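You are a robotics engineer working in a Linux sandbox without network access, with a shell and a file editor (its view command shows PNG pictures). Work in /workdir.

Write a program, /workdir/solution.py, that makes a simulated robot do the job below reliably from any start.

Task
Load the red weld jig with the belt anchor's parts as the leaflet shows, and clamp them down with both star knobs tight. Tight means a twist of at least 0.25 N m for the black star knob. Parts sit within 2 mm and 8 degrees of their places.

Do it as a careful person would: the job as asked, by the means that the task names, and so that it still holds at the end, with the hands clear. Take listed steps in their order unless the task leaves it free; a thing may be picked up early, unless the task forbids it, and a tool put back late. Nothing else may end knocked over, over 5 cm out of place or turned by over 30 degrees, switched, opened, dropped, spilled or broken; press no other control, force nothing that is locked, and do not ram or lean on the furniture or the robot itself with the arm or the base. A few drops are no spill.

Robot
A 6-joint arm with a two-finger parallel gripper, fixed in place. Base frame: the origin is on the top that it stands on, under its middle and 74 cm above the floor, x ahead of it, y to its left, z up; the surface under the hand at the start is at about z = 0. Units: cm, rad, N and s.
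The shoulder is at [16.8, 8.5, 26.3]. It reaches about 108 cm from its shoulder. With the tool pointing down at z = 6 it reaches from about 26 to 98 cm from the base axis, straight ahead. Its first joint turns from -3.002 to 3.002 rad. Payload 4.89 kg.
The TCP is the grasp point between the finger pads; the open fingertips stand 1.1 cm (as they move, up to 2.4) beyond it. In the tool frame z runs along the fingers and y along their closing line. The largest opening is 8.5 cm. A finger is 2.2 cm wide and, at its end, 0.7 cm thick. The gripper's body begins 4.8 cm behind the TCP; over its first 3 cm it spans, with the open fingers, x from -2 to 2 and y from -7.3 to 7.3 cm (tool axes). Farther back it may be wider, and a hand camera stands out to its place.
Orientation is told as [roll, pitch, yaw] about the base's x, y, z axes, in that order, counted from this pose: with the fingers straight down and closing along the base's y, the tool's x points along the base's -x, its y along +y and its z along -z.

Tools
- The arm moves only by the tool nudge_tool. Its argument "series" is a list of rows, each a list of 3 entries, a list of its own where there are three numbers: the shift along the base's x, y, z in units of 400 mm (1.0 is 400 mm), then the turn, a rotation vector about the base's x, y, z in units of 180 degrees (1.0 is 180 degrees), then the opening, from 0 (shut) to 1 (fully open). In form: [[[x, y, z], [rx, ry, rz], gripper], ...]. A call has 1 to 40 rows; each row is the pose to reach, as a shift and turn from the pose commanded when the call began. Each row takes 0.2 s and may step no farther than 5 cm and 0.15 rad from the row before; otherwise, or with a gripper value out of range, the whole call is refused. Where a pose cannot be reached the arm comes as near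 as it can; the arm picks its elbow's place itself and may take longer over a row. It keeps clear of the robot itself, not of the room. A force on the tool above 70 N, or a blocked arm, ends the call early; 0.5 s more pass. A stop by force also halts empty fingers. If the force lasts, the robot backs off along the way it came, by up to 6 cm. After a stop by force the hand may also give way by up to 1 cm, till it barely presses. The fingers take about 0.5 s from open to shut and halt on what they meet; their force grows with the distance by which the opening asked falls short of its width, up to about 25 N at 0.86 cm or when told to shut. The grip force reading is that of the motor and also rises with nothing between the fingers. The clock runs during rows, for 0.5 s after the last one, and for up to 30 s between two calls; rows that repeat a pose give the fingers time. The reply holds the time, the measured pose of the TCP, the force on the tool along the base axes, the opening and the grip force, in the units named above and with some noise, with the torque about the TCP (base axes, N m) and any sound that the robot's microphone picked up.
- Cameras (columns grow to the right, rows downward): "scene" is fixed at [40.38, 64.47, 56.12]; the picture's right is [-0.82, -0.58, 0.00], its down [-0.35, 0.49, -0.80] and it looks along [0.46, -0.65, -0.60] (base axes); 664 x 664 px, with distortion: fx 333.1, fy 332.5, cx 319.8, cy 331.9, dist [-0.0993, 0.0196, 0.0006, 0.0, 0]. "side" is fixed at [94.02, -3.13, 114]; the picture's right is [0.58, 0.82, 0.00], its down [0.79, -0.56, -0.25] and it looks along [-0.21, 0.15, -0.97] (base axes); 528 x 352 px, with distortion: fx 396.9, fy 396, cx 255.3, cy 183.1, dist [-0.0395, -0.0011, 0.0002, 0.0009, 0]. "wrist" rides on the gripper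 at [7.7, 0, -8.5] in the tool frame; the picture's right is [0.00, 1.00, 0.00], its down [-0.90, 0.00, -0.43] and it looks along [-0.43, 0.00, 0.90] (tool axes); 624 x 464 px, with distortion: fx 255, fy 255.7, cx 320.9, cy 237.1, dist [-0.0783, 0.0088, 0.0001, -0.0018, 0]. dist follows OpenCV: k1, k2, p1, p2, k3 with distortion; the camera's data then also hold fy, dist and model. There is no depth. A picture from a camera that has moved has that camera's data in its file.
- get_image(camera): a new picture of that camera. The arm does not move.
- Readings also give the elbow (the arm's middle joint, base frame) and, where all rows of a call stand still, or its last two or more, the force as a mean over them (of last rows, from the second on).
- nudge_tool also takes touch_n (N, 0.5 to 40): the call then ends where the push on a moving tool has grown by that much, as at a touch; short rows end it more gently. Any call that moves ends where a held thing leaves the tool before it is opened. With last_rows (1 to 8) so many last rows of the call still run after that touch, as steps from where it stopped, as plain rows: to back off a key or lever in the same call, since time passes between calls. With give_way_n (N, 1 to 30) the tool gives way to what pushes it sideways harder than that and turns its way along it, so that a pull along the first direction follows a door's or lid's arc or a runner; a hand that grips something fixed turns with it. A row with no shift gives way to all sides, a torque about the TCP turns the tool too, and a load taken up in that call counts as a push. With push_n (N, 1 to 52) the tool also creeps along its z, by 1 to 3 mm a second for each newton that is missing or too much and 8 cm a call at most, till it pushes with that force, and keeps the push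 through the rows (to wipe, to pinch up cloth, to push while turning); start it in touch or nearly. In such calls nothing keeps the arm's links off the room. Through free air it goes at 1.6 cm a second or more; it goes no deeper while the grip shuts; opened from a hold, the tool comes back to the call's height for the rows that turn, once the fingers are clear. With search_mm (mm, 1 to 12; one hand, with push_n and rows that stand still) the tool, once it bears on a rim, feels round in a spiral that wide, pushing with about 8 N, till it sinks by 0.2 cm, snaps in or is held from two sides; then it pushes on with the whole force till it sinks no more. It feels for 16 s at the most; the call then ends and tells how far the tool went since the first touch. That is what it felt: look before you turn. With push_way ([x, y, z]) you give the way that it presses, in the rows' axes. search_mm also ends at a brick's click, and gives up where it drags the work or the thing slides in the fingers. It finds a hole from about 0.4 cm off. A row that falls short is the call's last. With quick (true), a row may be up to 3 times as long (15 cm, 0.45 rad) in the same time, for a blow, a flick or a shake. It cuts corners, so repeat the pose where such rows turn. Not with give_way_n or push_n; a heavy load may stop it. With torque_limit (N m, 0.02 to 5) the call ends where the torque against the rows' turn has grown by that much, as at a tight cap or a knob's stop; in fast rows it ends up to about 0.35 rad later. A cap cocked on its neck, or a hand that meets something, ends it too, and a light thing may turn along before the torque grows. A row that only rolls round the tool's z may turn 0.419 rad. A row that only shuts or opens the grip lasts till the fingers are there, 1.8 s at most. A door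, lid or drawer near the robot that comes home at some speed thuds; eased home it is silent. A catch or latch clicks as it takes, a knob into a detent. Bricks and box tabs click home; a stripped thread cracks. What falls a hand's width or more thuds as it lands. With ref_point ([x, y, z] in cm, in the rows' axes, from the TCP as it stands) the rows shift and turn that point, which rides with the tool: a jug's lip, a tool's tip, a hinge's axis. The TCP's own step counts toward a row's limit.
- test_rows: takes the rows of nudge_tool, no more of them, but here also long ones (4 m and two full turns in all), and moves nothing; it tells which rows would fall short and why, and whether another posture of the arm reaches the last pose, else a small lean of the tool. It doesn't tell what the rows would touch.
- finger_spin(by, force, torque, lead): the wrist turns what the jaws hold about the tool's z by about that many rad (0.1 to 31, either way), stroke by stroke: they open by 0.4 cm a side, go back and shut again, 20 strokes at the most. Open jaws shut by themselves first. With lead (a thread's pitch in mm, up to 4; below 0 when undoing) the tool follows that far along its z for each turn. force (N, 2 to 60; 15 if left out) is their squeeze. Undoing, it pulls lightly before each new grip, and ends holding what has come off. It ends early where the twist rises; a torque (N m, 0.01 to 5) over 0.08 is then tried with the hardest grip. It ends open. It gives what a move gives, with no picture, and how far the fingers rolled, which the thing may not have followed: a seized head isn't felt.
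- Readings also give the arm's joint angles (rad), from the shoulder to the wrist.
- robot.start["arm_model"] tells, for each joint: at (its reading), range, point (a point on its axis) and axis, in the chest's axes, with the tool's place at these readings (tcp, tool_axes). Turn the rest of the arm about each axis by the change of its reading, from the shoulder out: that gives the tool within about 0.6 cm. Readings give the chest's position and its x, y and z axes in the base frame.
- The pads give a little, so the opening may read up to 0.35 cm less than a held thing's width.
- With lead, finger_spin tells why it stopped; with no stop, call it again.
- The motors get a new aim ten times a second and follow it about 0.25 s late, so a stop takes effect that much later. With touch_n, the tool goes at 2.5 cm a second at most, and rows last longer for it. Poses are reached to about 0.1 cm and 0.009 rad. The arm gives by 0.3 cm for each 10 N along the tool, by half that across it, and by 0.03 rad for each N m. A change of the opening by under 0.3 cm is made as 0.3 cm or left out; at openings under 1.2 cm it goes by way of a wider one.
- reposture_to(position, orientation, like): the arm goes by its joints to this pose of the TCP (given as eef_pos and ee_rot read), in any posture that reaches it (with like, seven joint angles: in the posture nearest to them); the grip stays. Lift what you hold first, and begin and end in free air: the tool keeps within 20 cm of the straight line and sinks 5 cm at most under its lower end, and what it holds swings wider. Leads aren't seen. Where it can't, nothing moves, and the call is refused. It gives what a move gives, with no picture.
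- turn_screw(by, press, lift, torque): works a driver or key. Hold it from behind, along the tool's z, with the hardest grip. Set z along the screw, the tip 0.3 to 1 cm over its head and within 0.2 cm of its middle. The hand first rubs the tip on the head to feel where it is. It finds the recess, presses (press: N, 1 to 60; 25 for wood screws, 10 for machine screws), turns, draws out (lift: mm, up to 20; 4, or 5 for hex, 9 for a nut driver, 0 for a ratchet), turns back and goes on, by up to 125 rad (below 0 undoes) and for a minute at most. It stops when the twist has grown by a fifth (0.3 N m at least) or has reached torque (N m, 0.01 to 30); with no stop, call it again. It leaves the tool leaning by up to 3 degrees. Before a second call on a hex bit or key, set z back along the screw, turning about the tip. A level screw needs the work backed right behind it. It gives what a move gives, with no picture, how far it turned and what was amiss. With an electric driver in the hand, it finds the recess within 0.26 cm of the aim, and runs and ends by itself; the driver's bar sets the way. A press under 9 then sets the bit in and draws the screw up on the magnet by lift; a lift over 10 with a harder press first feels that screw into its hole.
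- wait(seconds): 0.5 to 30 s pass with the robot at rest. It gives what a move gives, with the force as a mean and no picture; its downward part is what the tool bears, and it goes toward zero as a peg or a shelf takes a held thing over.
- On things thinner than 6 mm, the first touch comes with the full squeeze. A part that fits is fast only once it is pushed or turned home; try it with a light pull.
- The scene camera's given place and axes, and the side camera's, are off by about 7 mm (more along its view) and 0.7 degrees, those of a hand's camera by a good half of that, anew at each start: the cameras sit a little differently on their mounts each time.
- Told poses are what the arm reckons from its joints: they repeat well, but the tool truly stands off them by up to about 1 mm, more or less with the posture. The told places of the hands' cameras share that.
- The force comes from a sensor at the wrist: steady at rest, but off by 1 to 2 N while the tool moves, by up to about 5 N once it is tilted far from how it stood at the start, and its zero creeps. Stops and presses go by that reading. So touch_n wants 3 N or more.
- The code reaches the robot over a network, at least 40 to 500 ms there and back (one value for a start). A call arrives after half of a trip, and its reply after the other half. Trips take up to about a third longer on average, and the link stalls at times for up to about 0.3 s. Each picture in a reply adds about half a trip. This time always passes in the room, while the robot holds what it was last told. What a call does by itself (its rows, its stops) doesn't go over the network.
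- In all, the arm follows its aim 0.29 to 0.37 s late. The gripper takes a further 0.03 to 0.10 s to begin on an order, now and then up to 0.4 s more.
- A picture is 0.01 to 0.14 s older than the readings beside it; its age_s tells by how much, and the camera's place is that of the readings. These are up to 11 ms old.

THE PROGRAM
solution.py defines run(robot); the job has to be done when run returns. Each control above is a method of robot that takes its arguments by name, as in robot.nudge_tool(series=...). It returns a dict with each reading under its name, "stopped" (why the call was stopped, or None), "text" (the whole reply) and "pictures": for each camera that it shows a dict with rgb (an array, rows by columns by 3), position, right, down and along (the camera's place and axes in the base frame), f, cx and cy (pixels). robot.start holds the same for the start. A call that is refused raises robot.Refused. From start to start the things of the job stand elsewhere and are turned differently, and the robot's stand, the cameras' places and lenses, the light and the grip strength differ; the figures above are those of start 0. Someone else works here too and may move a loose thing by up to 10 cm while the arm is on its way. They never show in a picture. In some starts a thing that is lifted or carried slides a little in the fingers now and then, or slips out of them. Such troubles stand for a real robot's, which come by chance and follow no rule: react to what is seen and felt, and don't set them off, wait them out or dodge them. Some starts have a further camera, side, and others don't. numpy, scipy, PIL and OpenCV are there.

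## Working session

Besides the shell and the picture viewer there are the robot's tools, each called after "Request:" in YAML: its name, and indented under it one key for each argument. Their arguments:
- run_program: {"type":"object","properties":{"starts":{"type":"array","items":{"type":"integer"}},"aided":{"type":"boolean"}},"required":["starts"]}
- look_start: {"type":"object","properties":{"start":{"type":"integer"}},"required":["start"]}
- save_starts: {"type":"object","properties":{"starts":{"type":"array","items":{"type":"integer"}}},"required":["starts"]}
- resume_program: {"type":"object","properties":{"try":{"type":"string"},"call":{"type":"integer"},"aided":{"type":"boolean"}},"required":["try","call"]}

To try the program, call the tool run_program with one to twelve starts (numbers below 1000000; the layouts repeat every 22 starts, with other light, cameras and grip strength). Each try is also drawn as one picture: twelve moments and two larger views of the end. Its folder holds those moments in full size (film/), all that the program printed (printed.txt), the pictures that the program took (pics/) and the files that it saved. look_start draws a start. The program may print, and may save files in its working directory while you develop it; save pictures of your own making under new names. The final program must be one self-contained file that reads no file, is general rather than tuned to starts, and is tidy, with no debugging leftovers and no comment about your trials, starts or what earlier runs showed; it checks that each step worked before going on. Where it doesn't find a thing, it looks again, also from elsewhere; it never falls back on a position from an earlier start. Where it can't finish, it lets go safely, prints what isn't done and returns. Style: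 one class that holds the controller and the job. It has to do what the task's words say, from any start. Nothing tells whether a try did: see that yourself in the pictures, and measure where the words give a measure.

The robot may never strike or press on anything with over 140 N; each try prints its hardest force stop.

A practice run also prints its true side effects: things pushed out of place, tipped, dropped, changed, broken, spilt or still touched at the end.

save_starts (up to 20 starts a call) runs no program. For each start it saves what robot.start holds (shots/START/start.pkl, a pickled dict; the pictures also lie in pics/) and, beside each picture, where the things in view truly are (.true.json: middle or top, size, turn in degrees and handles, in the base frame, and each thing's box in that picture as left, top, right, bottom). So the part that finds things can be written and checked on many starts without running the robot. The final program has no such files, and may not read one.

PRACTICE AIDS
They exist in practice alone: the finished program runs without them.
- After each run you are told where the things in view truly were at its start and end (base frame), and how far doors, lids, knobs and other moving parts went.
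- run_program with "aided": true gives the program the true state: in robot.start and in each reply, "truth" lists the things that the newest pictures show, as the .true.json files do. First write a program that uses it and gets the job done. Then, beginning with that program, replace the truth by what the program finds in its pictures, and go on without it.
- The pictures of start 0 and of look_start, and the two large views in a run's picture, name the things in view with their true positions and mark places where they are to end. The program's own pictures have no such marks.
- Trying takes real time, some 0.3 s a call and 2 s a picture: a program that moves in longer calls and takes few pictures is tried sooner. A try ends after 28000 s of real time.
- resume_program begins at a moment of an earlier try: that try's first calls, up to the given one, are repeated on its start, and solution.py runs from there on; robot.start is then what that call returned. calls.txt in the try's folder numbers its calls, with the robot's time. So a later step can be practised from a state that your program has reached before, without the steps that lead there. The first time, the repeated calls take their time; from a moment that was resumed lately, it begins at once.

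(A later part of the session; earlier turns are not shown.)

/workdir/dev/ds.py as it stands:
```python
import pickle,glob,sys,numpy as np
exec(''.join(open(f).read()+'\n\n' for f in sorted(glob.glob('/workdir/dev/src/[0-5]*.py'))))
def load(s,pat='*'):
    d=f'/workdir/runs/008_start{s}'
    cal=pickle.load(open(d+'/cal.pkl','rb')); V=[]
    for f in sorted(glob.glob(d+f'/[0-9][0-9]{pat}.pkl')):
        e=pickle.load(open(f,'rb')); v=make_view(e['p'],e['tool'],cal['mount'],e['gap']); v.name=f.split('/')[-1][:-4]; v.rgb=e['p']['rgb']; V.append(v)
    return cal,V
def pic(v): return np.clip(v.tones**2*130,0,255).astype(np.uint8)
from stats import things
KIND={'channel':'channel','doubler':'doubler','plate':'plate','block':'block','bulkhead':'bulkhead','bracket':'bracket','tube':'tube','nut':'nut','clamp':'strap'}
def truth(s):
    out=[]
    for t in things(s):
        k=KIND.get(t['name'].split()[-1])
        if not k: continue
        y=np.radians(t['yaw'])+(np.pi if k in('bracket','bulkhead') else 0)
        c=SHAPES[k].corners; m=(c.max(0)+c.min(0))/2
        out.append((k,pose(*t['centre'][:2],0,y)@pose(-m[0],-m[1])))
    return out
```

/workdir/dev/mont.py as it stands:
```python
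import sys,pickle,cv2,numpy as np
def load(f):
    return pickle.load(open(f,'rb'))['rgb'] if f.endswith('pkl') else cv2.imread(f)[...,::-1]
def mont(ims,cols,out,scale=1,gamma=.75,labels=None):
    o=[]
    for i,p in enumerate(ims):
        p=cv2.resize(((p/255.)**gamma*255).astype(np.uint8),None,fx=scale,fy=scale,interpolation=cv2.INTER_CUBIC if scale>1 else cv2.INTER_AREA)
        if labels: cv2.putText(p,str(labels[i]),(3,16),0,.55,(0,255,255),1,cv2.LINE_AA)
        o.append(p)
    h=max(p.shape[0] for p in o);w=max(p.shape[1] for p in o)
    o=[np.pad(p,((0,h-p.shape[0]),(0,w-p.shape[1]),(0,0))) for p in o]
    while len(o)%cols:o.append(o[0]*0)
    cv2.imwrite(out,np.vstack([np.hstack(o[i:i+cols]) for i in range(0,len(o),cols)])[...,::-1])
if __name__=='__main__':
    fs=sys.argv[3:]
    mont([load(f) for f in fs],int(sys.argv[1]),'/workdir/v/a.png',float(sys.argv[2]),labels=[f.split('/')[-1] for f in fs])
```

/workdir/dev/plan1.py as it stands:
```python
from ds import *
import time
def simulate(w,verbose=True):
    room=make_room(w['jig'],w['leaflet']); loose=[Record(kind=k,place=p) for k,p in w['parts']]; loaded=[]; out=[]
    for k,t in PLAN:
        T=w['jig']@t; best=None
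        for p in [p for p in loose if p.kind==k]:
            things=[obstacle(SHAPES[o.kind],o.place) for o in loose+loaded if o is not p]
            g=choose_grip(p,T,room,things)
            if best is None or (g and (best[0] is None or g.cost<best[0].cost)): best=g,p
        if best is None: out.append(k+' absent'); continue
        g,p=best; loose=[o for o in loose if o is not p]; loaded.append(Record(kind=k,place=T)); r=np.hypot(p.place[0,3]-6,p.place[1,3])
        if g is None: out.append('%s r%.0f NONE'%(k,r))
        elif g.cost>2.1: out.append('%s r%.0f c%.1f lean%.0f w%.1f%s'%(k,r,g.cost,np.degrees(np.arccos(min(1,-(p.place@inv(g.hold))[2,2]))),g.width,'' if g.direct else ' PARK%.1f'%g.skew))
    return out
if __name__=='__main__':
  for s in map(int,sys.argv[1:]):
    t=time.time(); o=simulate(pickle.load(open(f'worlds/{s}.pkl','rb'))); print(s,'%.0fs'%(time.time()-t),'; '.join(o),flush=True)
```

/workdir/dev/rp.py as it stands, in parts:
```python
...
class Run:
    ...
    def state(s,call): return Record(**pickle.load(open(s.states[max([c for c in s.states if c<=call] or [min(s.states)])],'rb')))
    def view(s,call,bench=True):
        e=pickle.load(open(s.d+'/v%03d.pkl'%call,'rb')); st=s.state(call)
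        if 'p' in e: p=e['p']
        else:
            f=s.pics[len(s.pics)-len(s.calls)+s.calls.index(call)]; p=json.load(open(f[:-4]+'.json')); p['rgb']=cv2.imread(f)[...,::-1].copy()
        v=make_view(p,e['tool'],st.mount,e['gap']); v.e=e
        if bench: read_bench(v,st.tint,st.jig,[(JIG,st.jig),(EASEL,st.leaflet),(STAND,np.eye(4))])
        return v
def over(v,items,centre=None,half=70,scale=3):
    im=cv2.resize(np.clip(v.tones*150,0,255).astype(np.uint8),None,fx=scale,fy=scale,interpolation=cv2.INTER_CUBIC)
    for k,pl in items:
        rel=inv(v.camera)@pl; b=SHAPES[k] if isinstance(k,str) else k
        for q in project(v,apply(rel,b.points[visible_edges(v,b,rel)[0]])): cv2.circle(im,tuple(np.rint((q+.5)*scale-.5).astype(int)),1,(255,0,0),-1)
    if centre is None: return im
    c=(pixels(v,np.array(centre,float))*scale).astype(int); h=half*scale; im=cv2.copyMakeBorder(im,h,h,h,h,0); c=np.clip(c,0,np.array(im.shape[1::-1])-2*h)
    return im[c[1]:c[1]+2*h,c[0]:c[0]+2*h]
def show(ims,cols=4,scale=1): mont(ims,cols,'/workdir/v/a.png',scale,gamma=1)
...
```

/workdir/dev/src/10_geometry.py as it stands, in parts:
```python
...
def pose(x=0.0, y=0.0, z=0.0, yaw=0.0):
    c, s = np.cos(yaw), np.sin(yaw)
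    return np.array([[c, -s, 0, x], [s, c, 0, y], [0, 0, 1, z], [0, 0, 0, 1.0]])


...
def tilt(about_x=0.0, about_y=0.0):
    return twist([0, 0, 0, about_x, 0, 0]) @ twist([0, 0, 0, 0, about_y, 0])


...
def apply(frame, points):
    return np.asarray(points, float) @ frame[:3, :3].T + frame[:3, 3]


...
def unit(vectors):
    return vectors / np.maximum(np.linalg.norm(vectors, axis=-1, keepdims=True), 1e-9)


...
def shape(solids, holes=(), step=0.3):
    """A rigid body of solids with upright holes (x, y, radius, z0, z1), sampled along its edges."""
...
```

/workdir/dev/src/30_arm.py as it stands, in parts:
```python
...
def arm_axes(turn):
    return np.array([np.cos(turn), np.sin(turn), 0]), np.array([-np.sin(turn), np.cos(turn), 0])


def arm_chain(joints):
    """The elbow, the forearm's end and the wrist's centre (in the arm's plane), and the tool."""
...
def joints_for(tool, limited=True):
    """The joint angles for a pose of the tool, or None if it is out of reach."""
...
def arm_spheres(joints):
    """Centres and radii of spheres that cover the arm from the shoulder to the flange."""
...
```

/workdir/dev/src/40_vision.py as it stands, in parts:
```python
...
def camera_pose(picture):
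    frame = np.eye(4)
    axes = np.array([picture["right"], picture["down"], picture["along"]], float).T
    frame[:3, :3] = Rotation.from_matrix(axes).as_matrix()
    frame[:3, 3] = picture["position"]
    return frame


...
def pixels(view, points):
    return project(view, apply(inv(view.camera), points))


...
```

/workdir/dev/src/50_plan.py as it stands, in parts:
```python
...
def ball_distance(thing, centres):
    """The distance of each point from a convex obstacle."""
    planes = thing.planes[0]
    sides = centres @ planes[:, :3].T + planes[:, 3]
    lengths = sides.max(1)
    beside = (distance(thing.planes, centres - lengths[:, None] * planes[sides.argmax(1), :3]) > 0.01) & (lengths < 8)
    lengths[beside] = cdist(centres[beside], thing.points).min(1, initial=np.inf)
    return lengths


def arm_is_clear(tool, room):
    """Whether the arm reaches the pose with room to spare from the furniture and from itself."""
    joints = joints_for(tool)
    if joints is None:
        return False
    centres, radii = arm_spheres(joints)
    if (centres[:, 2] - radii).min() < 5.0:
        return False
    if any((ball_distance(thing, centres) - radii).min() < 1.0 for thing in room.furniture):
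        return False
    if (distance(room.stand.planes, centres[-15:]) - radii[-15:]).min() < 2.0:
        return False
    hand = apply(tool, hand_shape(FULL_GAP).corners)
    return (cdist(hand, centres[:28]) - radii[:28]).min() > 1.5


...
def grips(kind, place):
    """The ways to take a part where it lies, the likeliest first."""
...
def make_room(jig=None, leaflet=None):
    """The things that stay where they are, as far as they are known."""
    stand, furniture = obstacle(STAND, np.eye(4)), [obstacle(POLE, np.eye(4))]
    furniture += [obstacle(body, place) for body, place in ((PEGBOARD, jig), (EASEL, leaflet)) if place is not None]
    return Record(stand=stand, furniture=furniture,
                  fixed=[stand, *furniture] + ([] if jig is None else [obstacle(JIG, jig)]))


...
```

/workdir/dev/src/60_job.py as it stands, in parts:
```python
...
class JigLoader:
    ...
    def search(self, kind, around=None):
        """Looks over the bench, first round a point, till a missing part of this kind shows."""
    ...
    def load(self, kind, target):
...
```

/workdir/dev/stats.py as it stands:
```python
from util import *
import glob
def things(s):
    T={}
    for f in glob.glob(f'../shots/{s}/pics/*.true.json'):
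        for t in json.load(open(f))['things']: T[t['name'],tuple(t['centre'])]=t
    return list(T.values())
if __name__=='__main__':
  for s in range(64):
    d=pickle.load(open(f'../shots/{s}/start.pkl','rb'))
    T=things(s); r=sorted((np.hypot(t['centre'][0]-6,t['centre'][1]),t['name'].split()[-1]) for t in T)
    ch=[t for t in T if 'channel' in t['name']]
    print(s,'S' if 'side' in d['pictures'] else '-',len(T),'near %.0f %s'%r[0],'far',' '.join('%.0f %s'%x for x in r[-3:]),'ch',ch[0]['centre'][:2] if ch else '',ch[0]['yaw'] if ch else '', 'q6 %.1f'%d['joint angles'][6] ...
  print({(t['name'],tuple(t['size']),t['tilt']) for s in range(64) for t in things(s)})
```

View /workdir/runs/013_start12/film/11_610s.png

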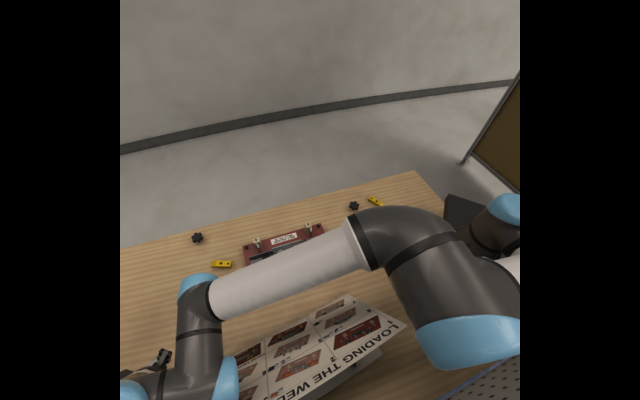

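```bash
cd /workdir/dev; cat > t7.py <<'E'
from rp import *
np.set_printoptions(precision=2,suppress=True,linewidth=200)
r=Run('013_start12'); st=r.state(238)
ims=[]
for c in r.calls[:12]:
    v=r.view(c,False)
    top=apply(st.leaflet,[-20,16,25]); q=pixels(v,top)
    print(c,v.camera[:3,3],q)
    if 0<q[0]<700 and 0<q[1]<500: ims.append(over(v,[(EASEL,st.leaflet)],scale=1))
show(ims[:4],2)
E
python3 t7.py; ls ../shots/12; cat ../shots/12/*scene*.true.json | head -c 1500; ls ../shots/12/pics
```

```text
3 [55.31 -8.27 65.49] [672.64   8.66]
5 [63.38 18.17 27.51] [724.95 696.28]
7 [57.75 18.17 27.45] [3305.09  269.19]
9 [55.29 26.1  27.42] [ -1872.23 -14466.26]
11 [63.15 28.51 27.45] [-1159.41   590.56]
13 [38.82 21.71 32.46] [-4752.48 -2467.36]
15 [50.82 -1.02 37.53] [-597.13  217.98]
17 [69.98 22.04 37.58] [-434.98  335.56]
19 [93.34 41.29 37.52] [118.85 670.24]
21 [67.26 55.04 35.78] [ -8999.3  -20581.56]
23 [49.15 29.72 37.57] [  808.17 -1428.77]
25 [27.04 17.52 20.72] [3989.   9589.04]
pics
start.pkl
000_scene.json
000_scene.png
000_scene.true.json
000_side.json
000_side.png
000_side.true.json
000_wrist.json
000_wrist.png
000_wrist.true.jsoncat: '../shots/12/*scene*.true.json': No such file or directory
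```

View /workdir/v/a.png

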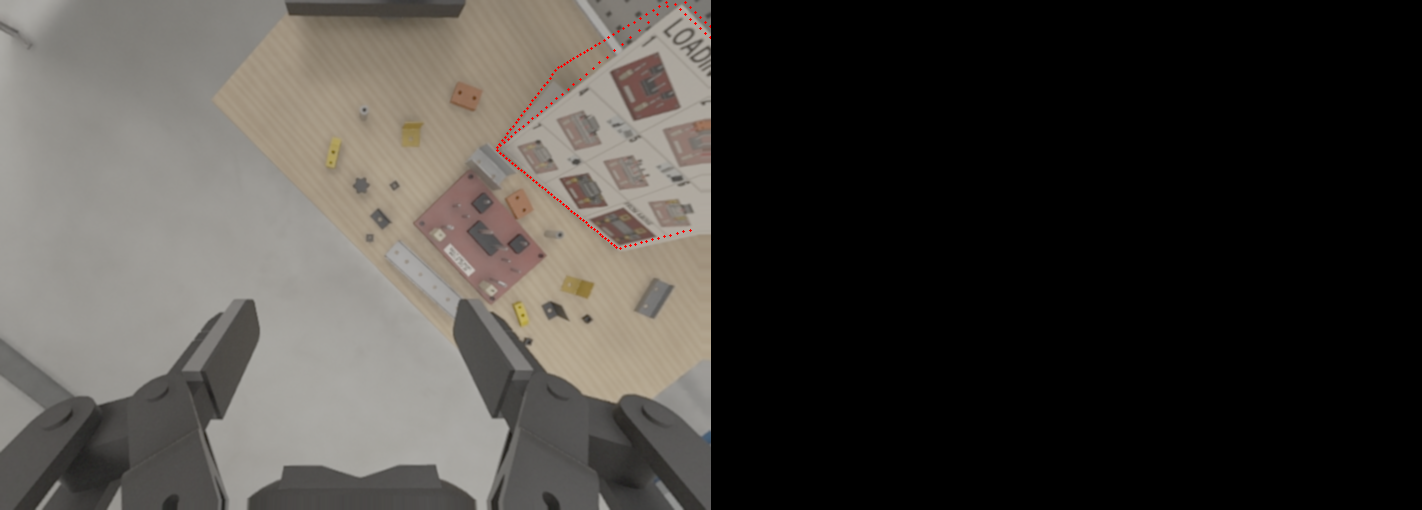

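```bash
cd /workdir/dev; cat > t7.py <<'E'
from rp import *
import json
np.set_printoptions(precision=2,suppress=True,linewidth=200)
r=Run('013_start12'); st=r.state(238)
j=np.array([0.698,1.391,0.489,2.257,1.765,0.45]); c,rad=arm_spheres(j)
ims=[]
for cam in ('scene','side'):
    p=json.load(open(f'../shots/12/pics/000_{cam}.json')); im=cv2.imread(f'../shots/12/pics/000_{cam}.png')[...,::-1].copy()
    C=camera_pose(p); print(cam,C[:3,3], apply(inv(st.jig),C[:3,3]), apply(inv(st.leaflet),C[:3,3]))
    K=np.array([[p['f'],0,p['cx']],[0,p.get('fy',p['f']),p['cy']],[0,0,1]])
    im=np.clip((im/255.)**.7*255,0,255).astype(np.uint8)
    for P,col in ((apply(st.leaflet,EASEL.points),(255,0,0)),(c[:16],(0,255,0))):
        Q=apply(inv(C),P); Q=Q[Q[:,2]>5]
        for q in cv2.projectPoints(Q,np.zeros(3),np.zeros(3),K,np.array(p['dist'],float))[0][:,0]:
            if abs(q).max()<3000: cv2.circle(im,tuple(np.rint(q).astype(int)),1,col,-1)
    ims.append(im)
H=max(i.shape[0] for i in ims); cv2.imwrite('/workdir/v/a.png',np.hstack([cv2.copyMakeBorder(i,0,H-i.shape[0],0,0,0) for i in ims])[...,::-1])
E
python3 t7.py; python3 -c "
import json
for t in json.load(open('/workdir/shots/12/pics/000_scene.true.json'))[:40] if isinstance(json.load(open('/workdir/shots/12/pics/000_scene.true.json')),list) else [json.load(open('/workdir/shots/12/pics/000_scene.true.json'))]: print(str(t)[:170])" | grep -v -i -E 'nut|tube|block|bracket|bulk' | head
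```

```text
scene [40.21 49.54 72.  ] [ 3.52 32.12 72.  ] [-1.29 11.86 72.  ]
side [ 80.48  -0.4  123.07] [ -3.18 -31.68 123.07] [-18.52 -49.93 123.07]
{'time_s': 0.0, 'things': [{'name': 'long channel', 'centre': [72.0, 11.3, 1.4], 'size': [26.0, 5.6, 2.8], 'yaw': 48.0, 'tilt': 0, 'foot_top_z': [0.0, 2.8], 'box': [209, 
```

View /workdir/v/a.png

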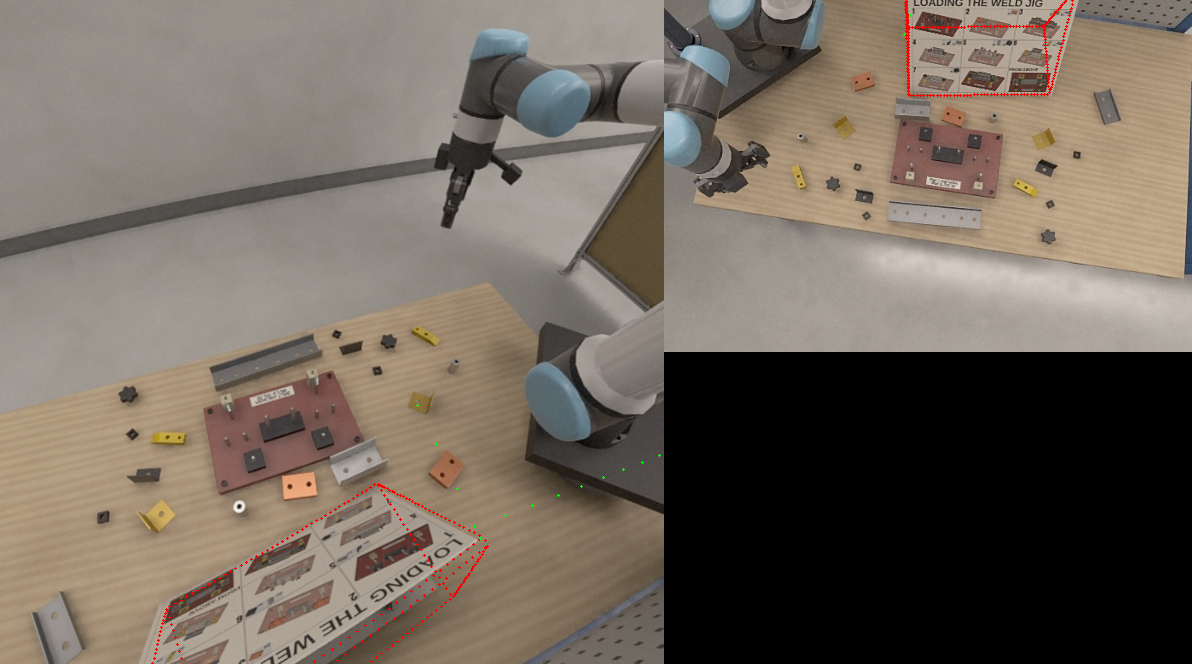

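```bash
cd /workdir/dev; for s in 11 12 13; do cp ../runs/013_start$s/world.pkl worlds/$s.pkl; done; grep -l -i "leant" ../runs/*/*.txt; sed -i 's/if any((ball_distance(thing, centres) - radii).min() < 1.0 for thing in room.furniture):/if any((ball_distance(thing, centres) - radii).min() < 3.5 for thing in room.furniture):/; s/& (lengths < 8)/\& (lengths < 10)/' src/50_plan.py; (timeout 550 python3 plan1.py 12 0 1 2 3 4 5 > o1.txt &  timeout 550 python3 plan1.py 6 7 8 9 10 11 13 > o2.txt; wait); cat o1.txt o2.txt
```

```text
../runs/008_start0/printed.txt
../runs/008_start1/printed.txt
../runs/008_start10/printed.txt
../runs/008_start3/printed.txt
../runs/008_start6/printed.txt
../runs/008_start7/printed.txt
../runs/008_start9/printed.txt
../runs/014_start12/printed.txt
12 44s block r57 c2.1 lean17 w6.2; plate r100 c5.6 lean24 w0.2 PARK1.0; knob r95 c2.6 lean9 w3.7 PARK0.0
0 63s block r81 c2.1 lean17 w6.2; block r43 c2.6 lean17 w4.4; bracket r101 NONE; nut r22 c2.4 lean17 w1.9; nut r50 c3.3 lean0 w1.9 PARK-0.6; knob r95 c3.1 lean24 w3.7 PARK0.0
1 49s block r28 c2.1 lean17 w6.2
2 26s block r98 c2.2 lean17 w6.2; bracket r105 c4.2 lean45 w0.2 PARK-0.2; bulkhead r98 c3.6 lean17 w0.2 PARK-0.4
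3 43s bracket r97 c4.3 lean24 w0.2 PARK0.8; nut r105 c4.2 lean45 w1.9 PARK-0.2
4 48s doubler r104 c5.2 lean38 w5.0 PARK0.6; nut r90 c4.0 lean31 w1.9 PARK0.2; knob r102 c3.6 lean38 w3.7 PARK0.0
5 14s bulkhead r88 c2.2 lean9 w0.2; strap r105 c4.5 lean45 w2.2 PARK-0.4; knob r98 c2.9 lean17 w3.7 PARK0.0
6 45s block r74 c2.1 lean17 w6.2; bracket r91 c2.3 lean24 w0.2; knob r27 c2.6 lean9 w3.7 PARK0.0; knob r103 c3.4 lean31 w3.7 PARK0.0
7 48s knob r97 c2.9 lean17 w3.7 PARK0.0; knob r18 c3.1 lean24 w3.7 PARK0.0
8 30s block r98 c3.2 lean17 w6.2; nut r68 c3.2 lean0 w1.9 PARK0.2; strap r102 c3.7 lean31 w7.1
9 33s block r56 c2.1 lean17 w6.2; block r22 c2.1 lean17 w6.2
10 43s block r97 NONE; strap r67 c2.1 lean0 w7.1; knob r26 c2.6 lean9 w3.7 PARK0.0; knob r96 c2.9 lean17 w3.7 PARK0.0
11 37s block r93 c2.1 lean31 w6.2; bracket r105 c5.1 lean38 w0.2 PARK1.0
13 40s bracket r94 c4.3 lean31 w0.2 PARK-0.6
```

```bash
cd /workdir; for s in 0 1 10 3 6 7 9; do grep -i -o -E ".{0,60}leant.{0,60}" runs/008_start$s/printed.txt | sort | uniq -c | sort -rn | head -3; done; head -c 700 runs/008_start0/printed.txt
```

```text
      1 the upper arm leant on something, up to 102 N
      1 the upper arm leant on something, up to 40 N
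      1 the upper arm leant on something, up to 87 N
      1 the upper arm leant on something, up to 102 N
      1 the upper arm leant on something, up to 86 N
      1 the upper arm leant on something, up to 70 N
      1 the upper arm leant on something, up to 110 N
[ 0.1569798 -0.2575755] True
cal [ 0.04 -0.21 -0.83] [0.     0.0039 0.0021] [64.06 20.91] 0.8
SHORT stopped in row 11: the arm was blocked (upper arm on something outside); the commanded pose is now the measured one [32.76140707  4.21949865 27.52799032] t: 28.8
eef_pos: [35.11, 3.71, 28.23]
ee_rot: [0.002, 0.138, 1.705]
ft_force: [-0.2, -0.1, 0.5]
ft_torque: [0.02, -0.04, -0.01]
finger_gap: 8.51
finger_force: 0.0
joint angles: [-0.232, -0.522, 0.0, 2.386, 1.913, 1.7, -1.939]
elbow: [-14.41, 5.5, 63.12]
joints allow a turn about the tool's z of: [4.887, -1.047]
the upper arm leant on something, up to 102 N
chest position: [0.0, 0.0, 26.27]
chest axes: [[1.0, 0.0, 0.0], [0.0, 1.0, 0.0], [0.0, 
```

```bash
cd /workdir/dev; cat > t7.py <<'E'
from rp import *
import re
np.set_printoptions(precision=2,suppress=True,linewidth=200)
for s in (0,1,10,3,6,7,9):
    t=open(f'../runs/008_start{s}/printed.txt').read()
    j=np.array(eval(re.search(r'joint angles: (\[.*?\])',t).group(1))); j=np.delete(j,2)
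    e=arm_chain(j)[0]; left=arm_axes(j[0])[1]
    L=np.linspace(SHOULDER+13.8*left,e+13.8*left,60)
    print(s,j[:3],'elbow',e,'upper end',L[-1],'min to pole axis',norm(L[:,:2]-[-14,-14.5],axis=1).min().round(1), 'elbow',norm(e[:2]-[-14,-14.5]).round(1), re.search(r'up to \d+',t).group(0))
ims=[]
for s in (0,1,3,6,7,9,10,12):
    f=f'../shots/{s}/pics/000_side.png'
    if os.path.exists(f): ims.append(cv2.imread(f)[...,::-1])
print([i.shape for i in ims])
show([cv2.resize(i,(528,352)) for i in ims[:6]],3,0.8)
E
python3 t7.py
```

```text
0 [-0.23 -0.52  2.39] elbow [-14.62   4.87  63.14] upper end [-11.45  18.3   63.14] min to pole axis 32.5 elbow 19.4 up to 102
1 [-0.7  -0.62  2.36] elbow [-13.08  15.94  60.77] upper end [-4.24 26.53 60.77] min to pole axis 37.8 elbow 30.5 up to 40
10 [-0.36 -0.54  2.35] elbow [-14.38   7.67  62.8 ] upper end [-9.52 20.59 62.8 ] min to pole axis 34.4 elbow 22.2 up to 87
3 [ 0.87 -0.29  1.98] elbow [-1.75 -9.26 67.05] upper end [-12.33  -0.4   67.05] min to pole axis 14.2 elbow 13.3 up to 102
6 [-0.24 -0.53  2.36] elbow [-14.77   5.06  63.03] upper end [-11.5   18.47  63.03] min to pole axis 32.6 elbow 19.6 up to 86
7 [ 0.04 -0.65  2.4 ] elbow [-19.84  -0.98  60.03] upper end [-20.36  12.81  60.03] min to pole axis 27.5 elbow 14.7 up to 70
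9 [-1.04 -0.55  2.38] elbow [-5.2  19.31 62.47] upper end [ 6.73 26.23 62.47] min to pole axis 38.5 elbow 34.9 up to 110
[(352, 528, 3), (352, 528, 3), (352, 528, 3), (352, 528, 3), (352, 528, 3), (352, 528, 3), (352, 528, 3), (352, 528, 3)]
```

View /workdir/v/a.png

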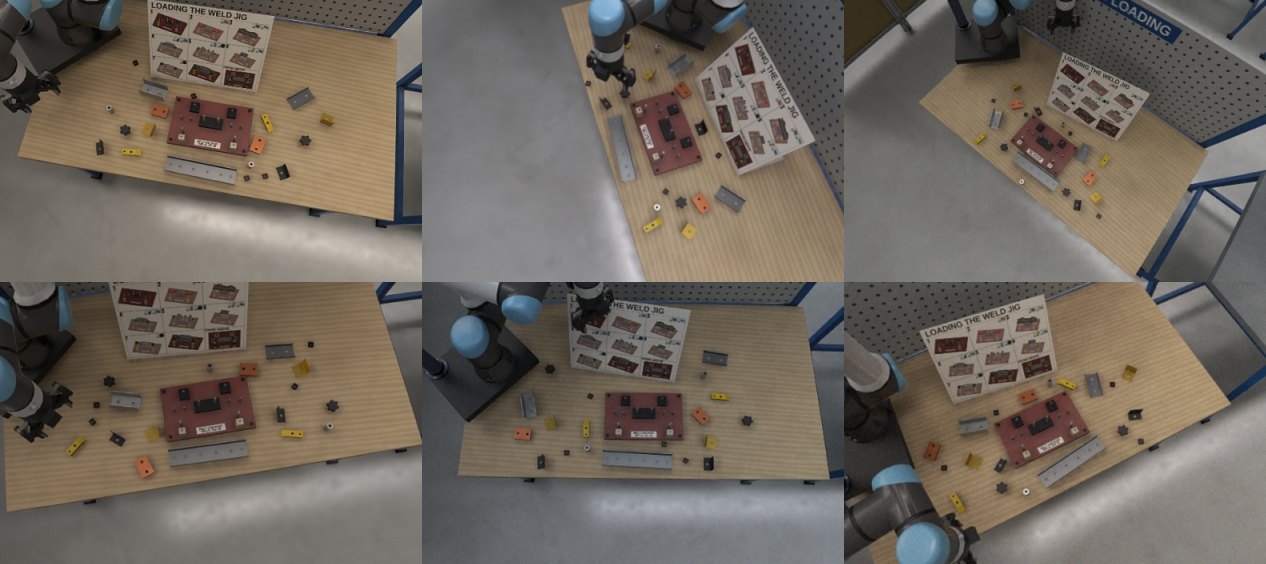

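```bash
cd /workdir/dev; cat > t7.py <<'E'
from rp import *
import re
np.set_printoptions(precision=2,suppress=True,linewidth=200)
for s in (0,1,10,3,6,7,9):
    t=open(f'../runs/008_start{s}/printed.txt').read(); w=pickle.load(open(f'worlds/{s}.pkl','rb'))
    for m in list(re.finditer(r'joint angles: (\[.*?\])',t))[:3]:
        j=np.array(eval(m.group(1))); j=np.delete(j,2)
        e=arm_chain(j)[0]; left=arm_axes(j[0])[1]; J=inv(w['jig']); up=unit(e-SHOULDER)
        print(s,j[:3],'y of elbow axis at offset 0, 13.8, 20:',[apply(J,e+o*left)[1].round(1) for o in (0,13.8,20)],'left_y %.2f up_y %.2f'%(J[1,:3]@left,J[1,:3]@up),'x',apply(J,e+13.8*left)[0].round(0), re.search(r'up to \d+',t).group(0))
E
python3 t7.py
```

```text
0 [-0.23 -0.52  2.39] y of elbow axis at offset 0, 13.8, 20: [np.float64(44.3), np.float64(51.5), np.float64(54.8)] left_y 0.53 up_y 0.42 x -55.0 up to 102
1 [-0.7  -0.62  2.36] y of elbow axis at offset 0, 13.8, 20: [np.float64(46.0), np.float64(47.2), np.float64(47.8)] left_y 0.09 up_y 0.58 x -29.0 up to 40
10 [-0.36 -0.54  2.35] y of elbow axis at offset 0, 13.8, 20: [np.float64(46.1), np.float64(51.8), np.float64(54.3)] left_y 0.41 up_y 0.47 x -47.0 up to 87
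3 [ 0.87 -0.29  1.98] y of elbow axis at offset 0, 13.8, 20: [np.float64(25.4), np.float64(39.2), np.float64(45.3)] left_y 1.00 up_y -0.02 x -69.0 up to 102
3 [-0.26 -0.53  2.37] y of elbow axis at offset 0, 13.8, 20: [np.float64(44.9), np.float64(51.9), np.float64(55.0)] left_y 0.50 up_y 0.43 x -55.0 up to 102
6 [-0.24 -0.53  2.36] y of elbow axis at offset 0, 13.8, 20: [np.float64(44.4), np.float64(51.6), np.float64(54.8)] left_y 0.52 up_y 0.43 x -55.0 up to 86
7 [ 0.04 -0.65  2.4 ] y of elbow axis at offset 0, 13.8, 20: [np.float64(33.7), np.float64(43.9), np.float64(48.4)] left_y 0.73 up_y 0.41 x -65.0 up to 70
9 [-1.04 -0.55  2.38] y of elbow axis at offset 0, 13.8, 20: [np.float64(44.9), np.float64(51.8), np.float64(54.9)] left_y 0.50 up_y 0.45 x -53.0 up to 110
```

```bash
cd /workdir/dev; cat > t7.py <<'E'
from ds import *
np.set_printoptions(precision=2,suppress=True,linewidth=200)
def clr(tool,room):
    j=joints_for(tool)
    if j is None: return -99,0
    c,r=arm_spheres(j)
    if (c[:,2]-r).min()<5: return -98,0
    d=ball_distance(room.furniture[2],c)-r
    return d.min(),d.argmin()
for s in range(14):
    w=pickle.load(open(f'worlds/{s}.pkl','rb')); room=make_room(w['jig'],w['leaflet'])
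    for k,p in w['parts']:
        if np.hypot(p[0,3]-6,p[1,3])<85: continue
        best=max(((*clr(p@inv(g.hold),room),g.width,g.skew,np.degrees(np.arccos(min(1,-(p@inv(g.hold))[2,2])))) for g in grips(k,p) if g.cost<7.5),key=lambda e:e[0])
        if best[0]<7:
            print(s,k,apply(inv(w['jig']),p[:3,3])[:2],'r %.0f'%np.hypot(p[0,3]-6,p[1,3]),'best',np.array(best))
            az=np.arctan2(p[1,3],p[0,3]-6)
            for lean in (0.3,0.6,0.9):
                print('    lean',lean,[round(float(clr(pose(*p[:2,3],2,az+a)@tilt(0,-lean)@POINT_DOWN@pose(yaw=-a),room)[0]),1) for a in np.radians([-60,-30,0,30,60,90])])
E
timeout 550 python3 t7.py
```

```text
0 knob [35.37 -0.74] r 95 best [ 5.32  6.    3.7   0.   37.82]
    lean 0.3 [-1.5, 1.8, 2.7, 2.6, 1.2, -99.0]
    lean 0.6 [-0.7, 2.9, 4.0, 4.5, 3.6, -99.0]
    lean 0.9 [-2.8, -98.0, -98.0, -98.0, 4.3, -99.0]
0 bracket [43.31  9.9 ] r 101 best [ 3.33  6.    0.25  0.2  37.82]
    lean 0.3 [-99.0, -99.0, -99.0, -99.0, -99.0, -99.0]
    lean 0.6 [-99.0, -2.5, -0.4, -0.5, -99.0, -99.0]
    lean 0.9 [-99.0, -98.0, -98.0, -98.0, -99.0, -99.0]
0 plate [32.62 16.47] r 89 best [ 6.63  6.    0.25 -0.2  17.19]
    lean 0.3 [0.2, 1.0, 3.4, 6.3, 5.1, 2.7]
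    lean 0.6 [-5.0, -5.1, -0.4, 5.1, 5.3, 1.5]
    lean 0.9 [-5.7, -98.0, -98.0, -98.0, 4.6, 0.0]
0 bulkhead [ 28.41 -13.86] r 93 best [ 6.97  5.    4.9   0.   37.82]
    lean 0.3 [2.8, 4.7, 5.0, 4.9, 5.0, -99.0]
    lean 0.6 [2.3, 4.8, 5.1, 4.9, 6.7, -99.0]
    lean 0.9 [0.3, -98.0, -98.0, -98.0, 5.2, -99.0]
3 nut [ 42.11 -12.06] r 105 best [ 6.23  7.    1.86 -0.2  44.69]
    lean 0.3 [-99.0, -99.0, -99.0, -99.0, -99.0, -99.0]
    lean 0.6 [-99.0, -99.0, -99.0, -99.0, -99.0, -99.0]
    lean 0.9 [-99.0, -99.0, -98.0, -99.0, -99.0, -99.0]
4 knob [-44.14   0.1 ] r 102 best [ 6.82 28.    3.7   0.   37.82]
    lean 0.3 [-99.0, -99.0, -99.0, -99.0, -99.0, -99.0]
    lean 0.6 [-99.0, -99.0, 0.4, -3.9, -99.0, -99.0]
    lean 0.9 [-99.0, -98.0, -98.0, -98.0, -99.0, -99.0]
4 nut [-34.2   15.86] r 90 best [ 6.11 15.    1.86  0.2  44.69]
    lean 0.3 [-1.3, -3.9, -5.7, -5.6, -4.0, -3.8]
    lean 0.6 [0.3, -4.7, -7.0, -7.1, -6.0, -4.2]
    lean 0.9 [0.2, -98.0, -98.0, -98.0, -7.2, -99.0]
6 tube [ 38.44 -13.87] r 102 best [ 5.74  4.    2.    0.   30.94]
    lean 0.3 [-99.0, -99.0, -99.0, -99.0, -99.0, -99.0]
    lean 0.6 [-99.0, -99.0, 5.6, 5.2, -99.0, -99.0]
    lean 0.9 [-99.0, -98.0, -98.0, -98.0, -99.0, -99.0]
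6 knob [41.86 -6.88] r 103 best [ 5.83  4.    3.7   0.4  37.82]
    lean 0.3 [-99.0, -99.0, -99.0, -99.0, -99.0, -99.0]
    lean 0.6 [-99.0, -99.0, 4.9, -99.0, -99.0, -99.0]
    lean 0.9 [-99.0, -98.0, -98.0, -98.0, -99.0, -99.0]
6 bracket [33.85  8.07] r 91 best [ 6.45  6.    4.4   0.   30.94]
    lean 0.3 [4.9, 5.4, 5.1, 5.9, 5.8, 5.2]
    lean 0.6 [1.3, 3.2, 5.7, 5.4, 5.7, -99.0]
    lean 0.9 [-4.3, -98.0, -98.0, -98.0, 6.0, -99.0]
6 nut [40.27 16.98] r 96 best [ 6.13  6.    1.86 -0.8  44.69]
    lean 0.3 [-99.0, 1.3, 2.7, 2.8, -99.0, -99.0]
    lean 0.6 [-2.2, -2.1, 2.1, 4.9, 4.3, -99.0]
    lean 0.9 [-5.1, -98.0, -98.0, -98.0, 5.2, -99.0]
6 nut [31.17  2.39] r 90 best [ 6.96  4.    1.86 -0.6  37.82]
    lean 0.3 [6.0, 5.8, 5.1, 5.7, 5.8, 4.9]
    lean 0.6 [5.3, 5.2, 5.4, 6.9, 6.3, 5.6]
    lean 0.9 [-2.0, -98.0, -98.0, -98.0, 5.9, -99.0]
7 plate [29.34 24.33] r 85 best [ 6.76  4.    0.25 -1.   24.06]
    lean 0.3 [-5.3, -4.4, -1.9, 0.9, 3.3, 5.6]
    lean 0.6 [-5.6, -7.9, -4.2, 1.1, 5.7, 6.8]
    lean 0.9 [-6.9, -98.0, -98.0, -98.0, 6.5, 6.9]
9 bracket [40.03  3.72] r 97 best [ 6.36  5.    0.25  1.   51.57]
    lean 0.3 [-99.0, 4.4, 5.5, 6.0, -99.0, -99.0]
    lean 0.6 [1.8, 4.8, 5.2, 4.9, 6.1, -99.0]
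    lean 0.9 [-1.3, -98.0, -98.0, -98.0, 5.5, -99.0]
10 block [46.   21.14] r 97 best [ 2.96  6.    4.4  -0.6  30.94]
    lean 0.3 [-99.0, -1.1, -0.0, -0.9, -99.0, -99.0]
    lean 0.6 [-2.8, 0.9, 2.0, 1.4, -1.3, -99.0]
    lean 0.9 [-6.2, -98.0, -98.0, -98.0, -0.5, -99.0]
10 knob [ 37.94 -10.58] r 96 best [ 5.35  4.    3.7   0.   37.82]
    lean 0.3 [-99.0, 2.2, 3.3, 3.6, -99.0, -99.0]
    lean 0.6 [0.1, 2.7, 4.3, 5.0, 4.6, -99.0]
    lean 0.9 [-2.0, -98.0, -98.0, -98.0, 4.8, -99.0]
10 bracket [37.81  4.52] r 91 best [ 6.01  6.    0.25 -0.2  44.69]
    lean 0.3 [2.4, 3.9, 4.4, 4.3, 3.4, 1.5]
    lean 0.6 [2.2, 4.1, 4.8, 5.0, 4.5, 1.6]
    lean 0.9 [0.0, -98.0, -98.0, -98.0, 4.7, -99.0]
10 bulkhead [30.8  -4.54] r 87 best [ 6.63  6.    0.25  1.   24.06]
    lean 0.3 [5.0, 5.4, 5.8, 6.1, 5.8, 5.2]
    lean 0.6 [4.5, 5.3, 6.0, 4.9, 5.5, 5.2]
    lean 0.9 [2.4, -98.0, -98.0, -98.0, 5.3, 4.9]
11 bracket [44.81 -5.32] r 105 best [ 5.84  7.    4.4   0.   37.82]
    lean 0.3 [-99.0, -99.0, -99.0, -99.0, -99.0, -99.0]
    lean 0.6 [-99.0, -99.0, -99.0, -99.0, -99.0, -99.0]
    lean 0.9 [-99.0, -99.0, -98.0, -99.0, -99.0, -99.0]
12 plate [44.45 22.19] r 100 best [ 5.23  7.    0.25 -1.   51.57]
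    lean 0.3 [-99.0, -99.0, -99.0, -99.0, -99.0, -99.0]
    lean 0.6 [-99.0, -1.7, 2.4, 2.6, -99.0, -99.0]
    lean 0.9 [-99.0, -98.0, -98.0, -98.0, -99.0, -99.0]
13 bracket [-33.19  20.22] r 94 best [ 6.98 28.    0.25 -1.   51.57]
    lean 0.3 [1.9, 0.5, -1.6, -3.8, -4.9, -99.0]
    lean 0.6 [4.0, 1.0, -3.0, -7.1, -5.6, -99.0]
    lean 0.9 [4.1, -98.0, -98.0, -98.0, -8.1, -99.0]
```

```bash
cd /workdir/dev; cat > t7.py <<'E'
from rp import *
import json
r=Run('013_start12'); st=r.state(238)
j=np.array([0.698,1.391,0.489,2.257,1.765,0.45]); c,rad=arm_spheres(j)
p=json.load(open('../shots/12/pics/000_scene.json')); im=cv2.imread('../runs/013_start12/film/11_610s.png')[:,120:520,::-1]
im=cv2.resize(im,(1328,1328),interpolation=cv2.INTER_CUBIC); im=np.clip((im/255.)**.6*255,0,255).astype(np.uint8)
C=camera_pose(p); K=np.array([[p['f'],0,p['cx']],[0,p.get('fy',p['f']),p['cy']],[0,0,1]])
def draw(P,col):
    Q=apply(inv(C),P); Q=Q[Q[:,2]>5]
    for q in cv2.projectPoints(Q,np.zeros(3),np.zeros(3),K,np.array(p['dist'],float))[0][:,0]*2:
        if abs(q).max()<3000: cv2.circle(im,tuple(np.rint(q).astype(int)),2,col,-1)
draw(apply(st.leaflet,EASEL.points),(255,0,0))
e,end,_,_=arm_chain(j); out,left=arm_axes(j[0]); a=np.linspace(0,2*np.pi,40)[:,None]
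for o in (7,14,20): draw(e+o*left+6*(np.cos(a)*out+np.sin(a)*UP),(0,255,0))
u=unit(end-e); n=np.cross(u,left)
for t in (10,20,30): draw(e+0.7*left+t*u+4.1*(np.cos(a)*left+np.sin(a)*n),(0,255,255))
cv2.imwrite('/workdir/v/a.png',im[600:,200:,::-1])
E
python3 t7.py
```

```text
(no output)
```

View /workdir/v/a.png

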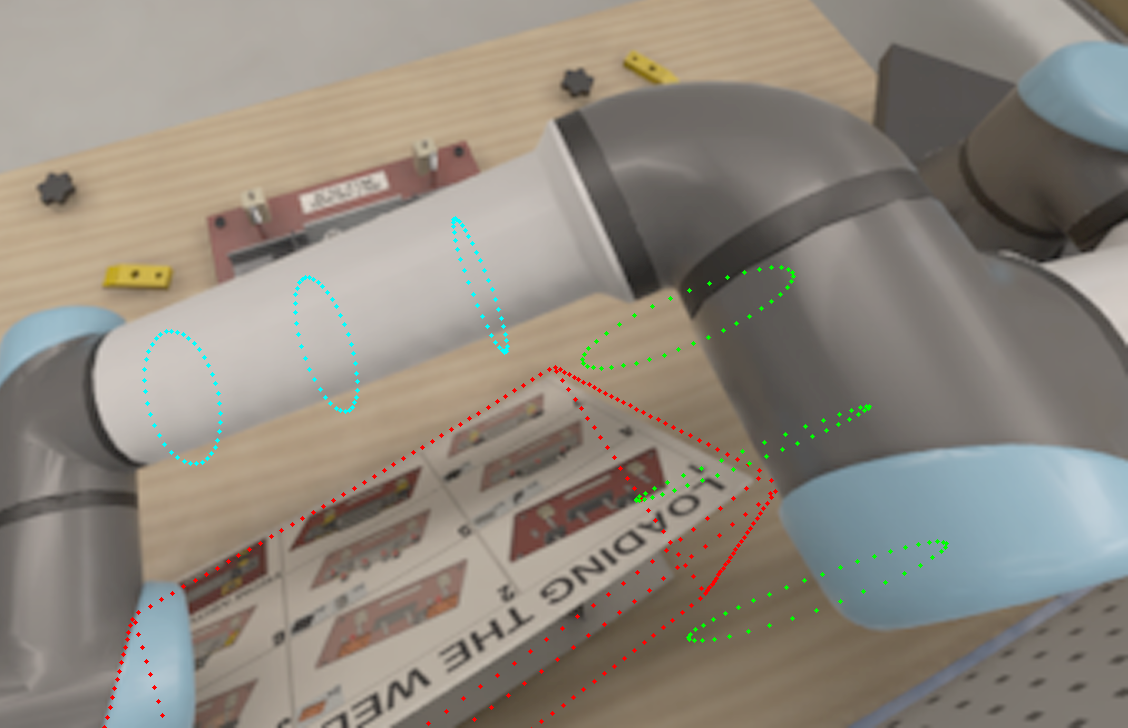

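```bash
cd /workdir/dev; sed -i 's/j=np.array(\[0.698,1.391,0.489,2.257,1.765,0.45\])/j=np.array([0.695,1.23,0.73,2.335,1.765,0.447])/; s#013_start12/film/11_610s#014_start12/film/11_615s#' t7.py; python3 t7.py; grep -n -A3 -B6 "238" ../runs/013_start12/log.txt | cut -c1-420 | head -24; tail -4 ../runs/013_start12/calls.txt | cut -c1-200
```

```text
47-[81 t219 r284]  picked True gap 0.24 F [-0.1, -0.7, -1.8]
48-[83 t224 r295]   hold bracket sup 0.78 d [ 0.2  -0.11 -0.09] [ 0.  -0.5 -0.5] gap 0.24
49-[83 t224 r295]   jig [ 0.03 -0.   -0.02] [0. 0. 0.]
50-[85 t227 r305]   guarded end F [-1.4, -0.8, 4.9] gap 0.24
51-[85 t234 r305]   lower True calls 1 left 0.09 aside [ 0.03 -0.08]
52-[85 t234 r305]   let go at [-6.96  5.32  3.06] [-0.   0.2  0. ] F [-1.4, -0.8, 4.9] gap 1.4
53:[88 t238 r311]   jig [ 0.01 -0.01 -0.02] [0. 0. 0.]
54:[88 t238 r311]   seat bracket [-0.    0.04  0.02] yaw 0.0 sup 0.80
55:[88 t238 r311] LOAD 4 bracket
56:[88 t238 r311]  pick bracket [72.77 49.  ] lean 0 w 0.2 skew 0.0 gap 2.0 cost 0.5 direct
57-[90 t244 r317]   seen bracket ('0.71', array([-0.06,  0.01]), np.float64(-2.0))
58-[92 t247 r323]   guarded end F [-0.8, -0.2, -0.6] gap 2.08
59-[95 t256 r329]  picked True gap 0.24 F [-0.2, 0.1, -2.1]
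--
178-[231 t593 r849]   let go at [7.08 5.36 3.23] [ 0.1  0.1 90.1] F [1.3, 0.1, 0.9] gap 3.1
179-[234 t596 r855]   jig [ 0.01 -0.02 -0.01] [0. 0. 0.]
180-[234 t596 r855]   seat nut [-0.01 -0.04 -0.  ] yaw 0.1 sup 0.85
181-[234 t596 r855] LOAD 14 plate
182-[234 t596 r855]  pick plate [76.22 71.38] lean 24 w 0.2 skew 0.6 gap 3.6 cost 5.0 park
183-[236 t601 r862]   seen plate ('0.51', array([0.03, 0.03]), np.float64(0.3))
184:[238 t604 r869]   guarded end F [0.3, 0.3, 0.0] gap 3.65
185-[239 t610 r872] Traceback (most recent call last):
186-  File "solution.py", line 1622, in run
187-    else: j.work()
236 601.7 s get_image
237 603.8 s nudge_tool
238 607.5 s nudge_tool
239 610.0 s nudge_tool
```

View /workdir/v/a.png

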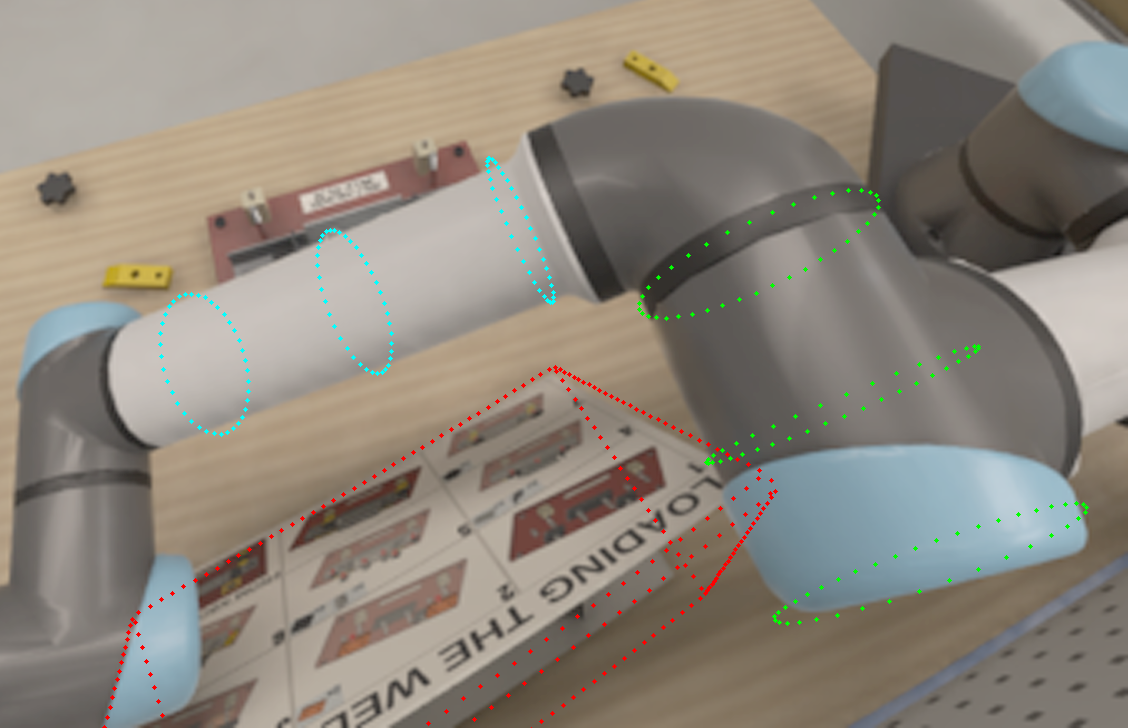

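```bash
cd /workdir; cat > solution.py <<'E'
def run(robot):
    print(robot.start["text"])
    print(robot.wait(seconds=0.5)["text"])
E
```

```text
(no output)
```

Request:
resume_program:
  try: "013_start12"
  call: 237

```text
start 12: the program ran to its end; ended at 605 s after 1 calls; force stops 0; side effects: none; picture: runs/015_start12/film.png
truly, at the start (base frame, cm): long channel middle [72.0, 11.3, 1.4], turned 48.0 degrees; deep doubler middle [43.6, 24.4, 2.1], turned 49.0 degrees; shallow closing plate middle [76.4, 71.5, 0.7], turned -23.0 degrees; copper backing block middle [27.3, 18.1, 0.7], turned -108.0 degrees; black bulkhead middle [56.0, -1.5, 2.0], turned 43.0 degrees; gold angle bracket middle [36.3, 5.5, 2.0], turned 91.0 degrees; crush tube middle [31.7, -5.9, 2.0], turned -16.0 degrees; square weld nut middle [47.7, 1.9, 0.5], turned -144.0 degrees; square weld nut middle [60.7, -4.1, 0.5], turned -91.0 degrees; yellow strap clamp middle [40.1, -13.2, 0.7], turned 76.0 degrees; copper backing block middle [52.1, 33.1, 0.7], turned 33.0 degrees; black bulkhead middle [80.1, 44.6, 2.0], turned 31.0 degrees; gold angle bracket middle [73.0, 49.5, 2.0], turned -15.0 degrees; crush tube middle [59.5, 41.7, 2.0], turned -170.0 degrees; square weld nut middle [82.3, 54.8, 0.5], turned -139.0 degrees; square weld nut middle [88.8, 39.4, 0.5], turned -11.0 degrees
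truly, at the end (base frame, cm): long channel middle [60.5, 24.4, 4.4], turned 45.0 degrees; deep doubler middle [60.5, 24.4, 5.4], turned -135.0 degrees; shallow closing plate middle [76.4, 71.5, 0.7], turned -23.0 degrees; copper backing block middle [53.9, 17.7, 2.3], turned 45.0 degrees; black bulkhead middle [65.9, 29.7, 5.2], turned 135.0 degrees; gold angle bracket middle [52.0, 23.0, 5.0], turned -135.0 degrees; crush tube middle [62.4, 26.2, 5.5], turned -177.0 degrees; square weld nut middle [52.5, 16.5, 3.7], turned -135.0 degrees; square weld nut middle [68.5, 32.2, 3.7], turned -135.0 degrees; yellow strap clamp middle [40.1, -13.2, 0.7], turned 76.0 degrees; copper backing block middle [67.2, 31.0, 2.3], turned -135.0 degrees; black bulkhead middle [55.1, 19.0, 5.2], turned -46.0 degrees; gold angle bracket middle [61.9, 32.9, 5.0], turned -135.0 degrees; crush tube middle [58.7, 22.5, 5.5], turned -111.0 degrees; square weld nut middle [61.7, 33.1, 3.7], turned -45.0 degrees; square weld nut middle [51.8, 23.2, 3.7], turned -45.0 degrees
t: 603.8
eef_pos: [72.86, 68.69, 7.68]
ee_rot: [-0.003, -0.419, 0.211]
ft_force: [0.0, -0.4, 0.4]
ft_torque: [0.03, 0.07, -0.03]
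finger_gap: 3.65
finger_force: 0.0
joint angles: [0.709, 1.264, 0.0, 0.642, 2.278, 1.768, 0.461]
elbow: [36.29, 26.91, 39.11]
joints allow a turn about the tool's z of: [2.443, -3.491]
chest position: [0.0, -0.01, 26.27]
chest axes: [[1.0, 0.0, 0.0], [0.0, 1.0, 0.0], [0.0, 0.0, 1.0]]
t: 605.1
eef_pos: [72.84, 68.69, 7.69]
ee_rot: [-0.003, -0.419, 0.211]
ft_force: [0.2, -0.3, 0.5]
mean force: [0.21, -0.25, 0.31]
ft_torque: [0.02, 0.09, -0.04]
finger_gap: 3.65
finger_force: 0.0
joint angles: [0.709, 1.264, 0.0, 0.644, 2.279, 1.768, 0.461]
elbow: [36.29, 26.91, 39.11]
chest position: [0.0, -0.01, 26.27]
chest axes: [[1.0, 0.0, 0.0], [0.0, 1.0, 0.0], [0.0, 0.0, 1.0]]
```

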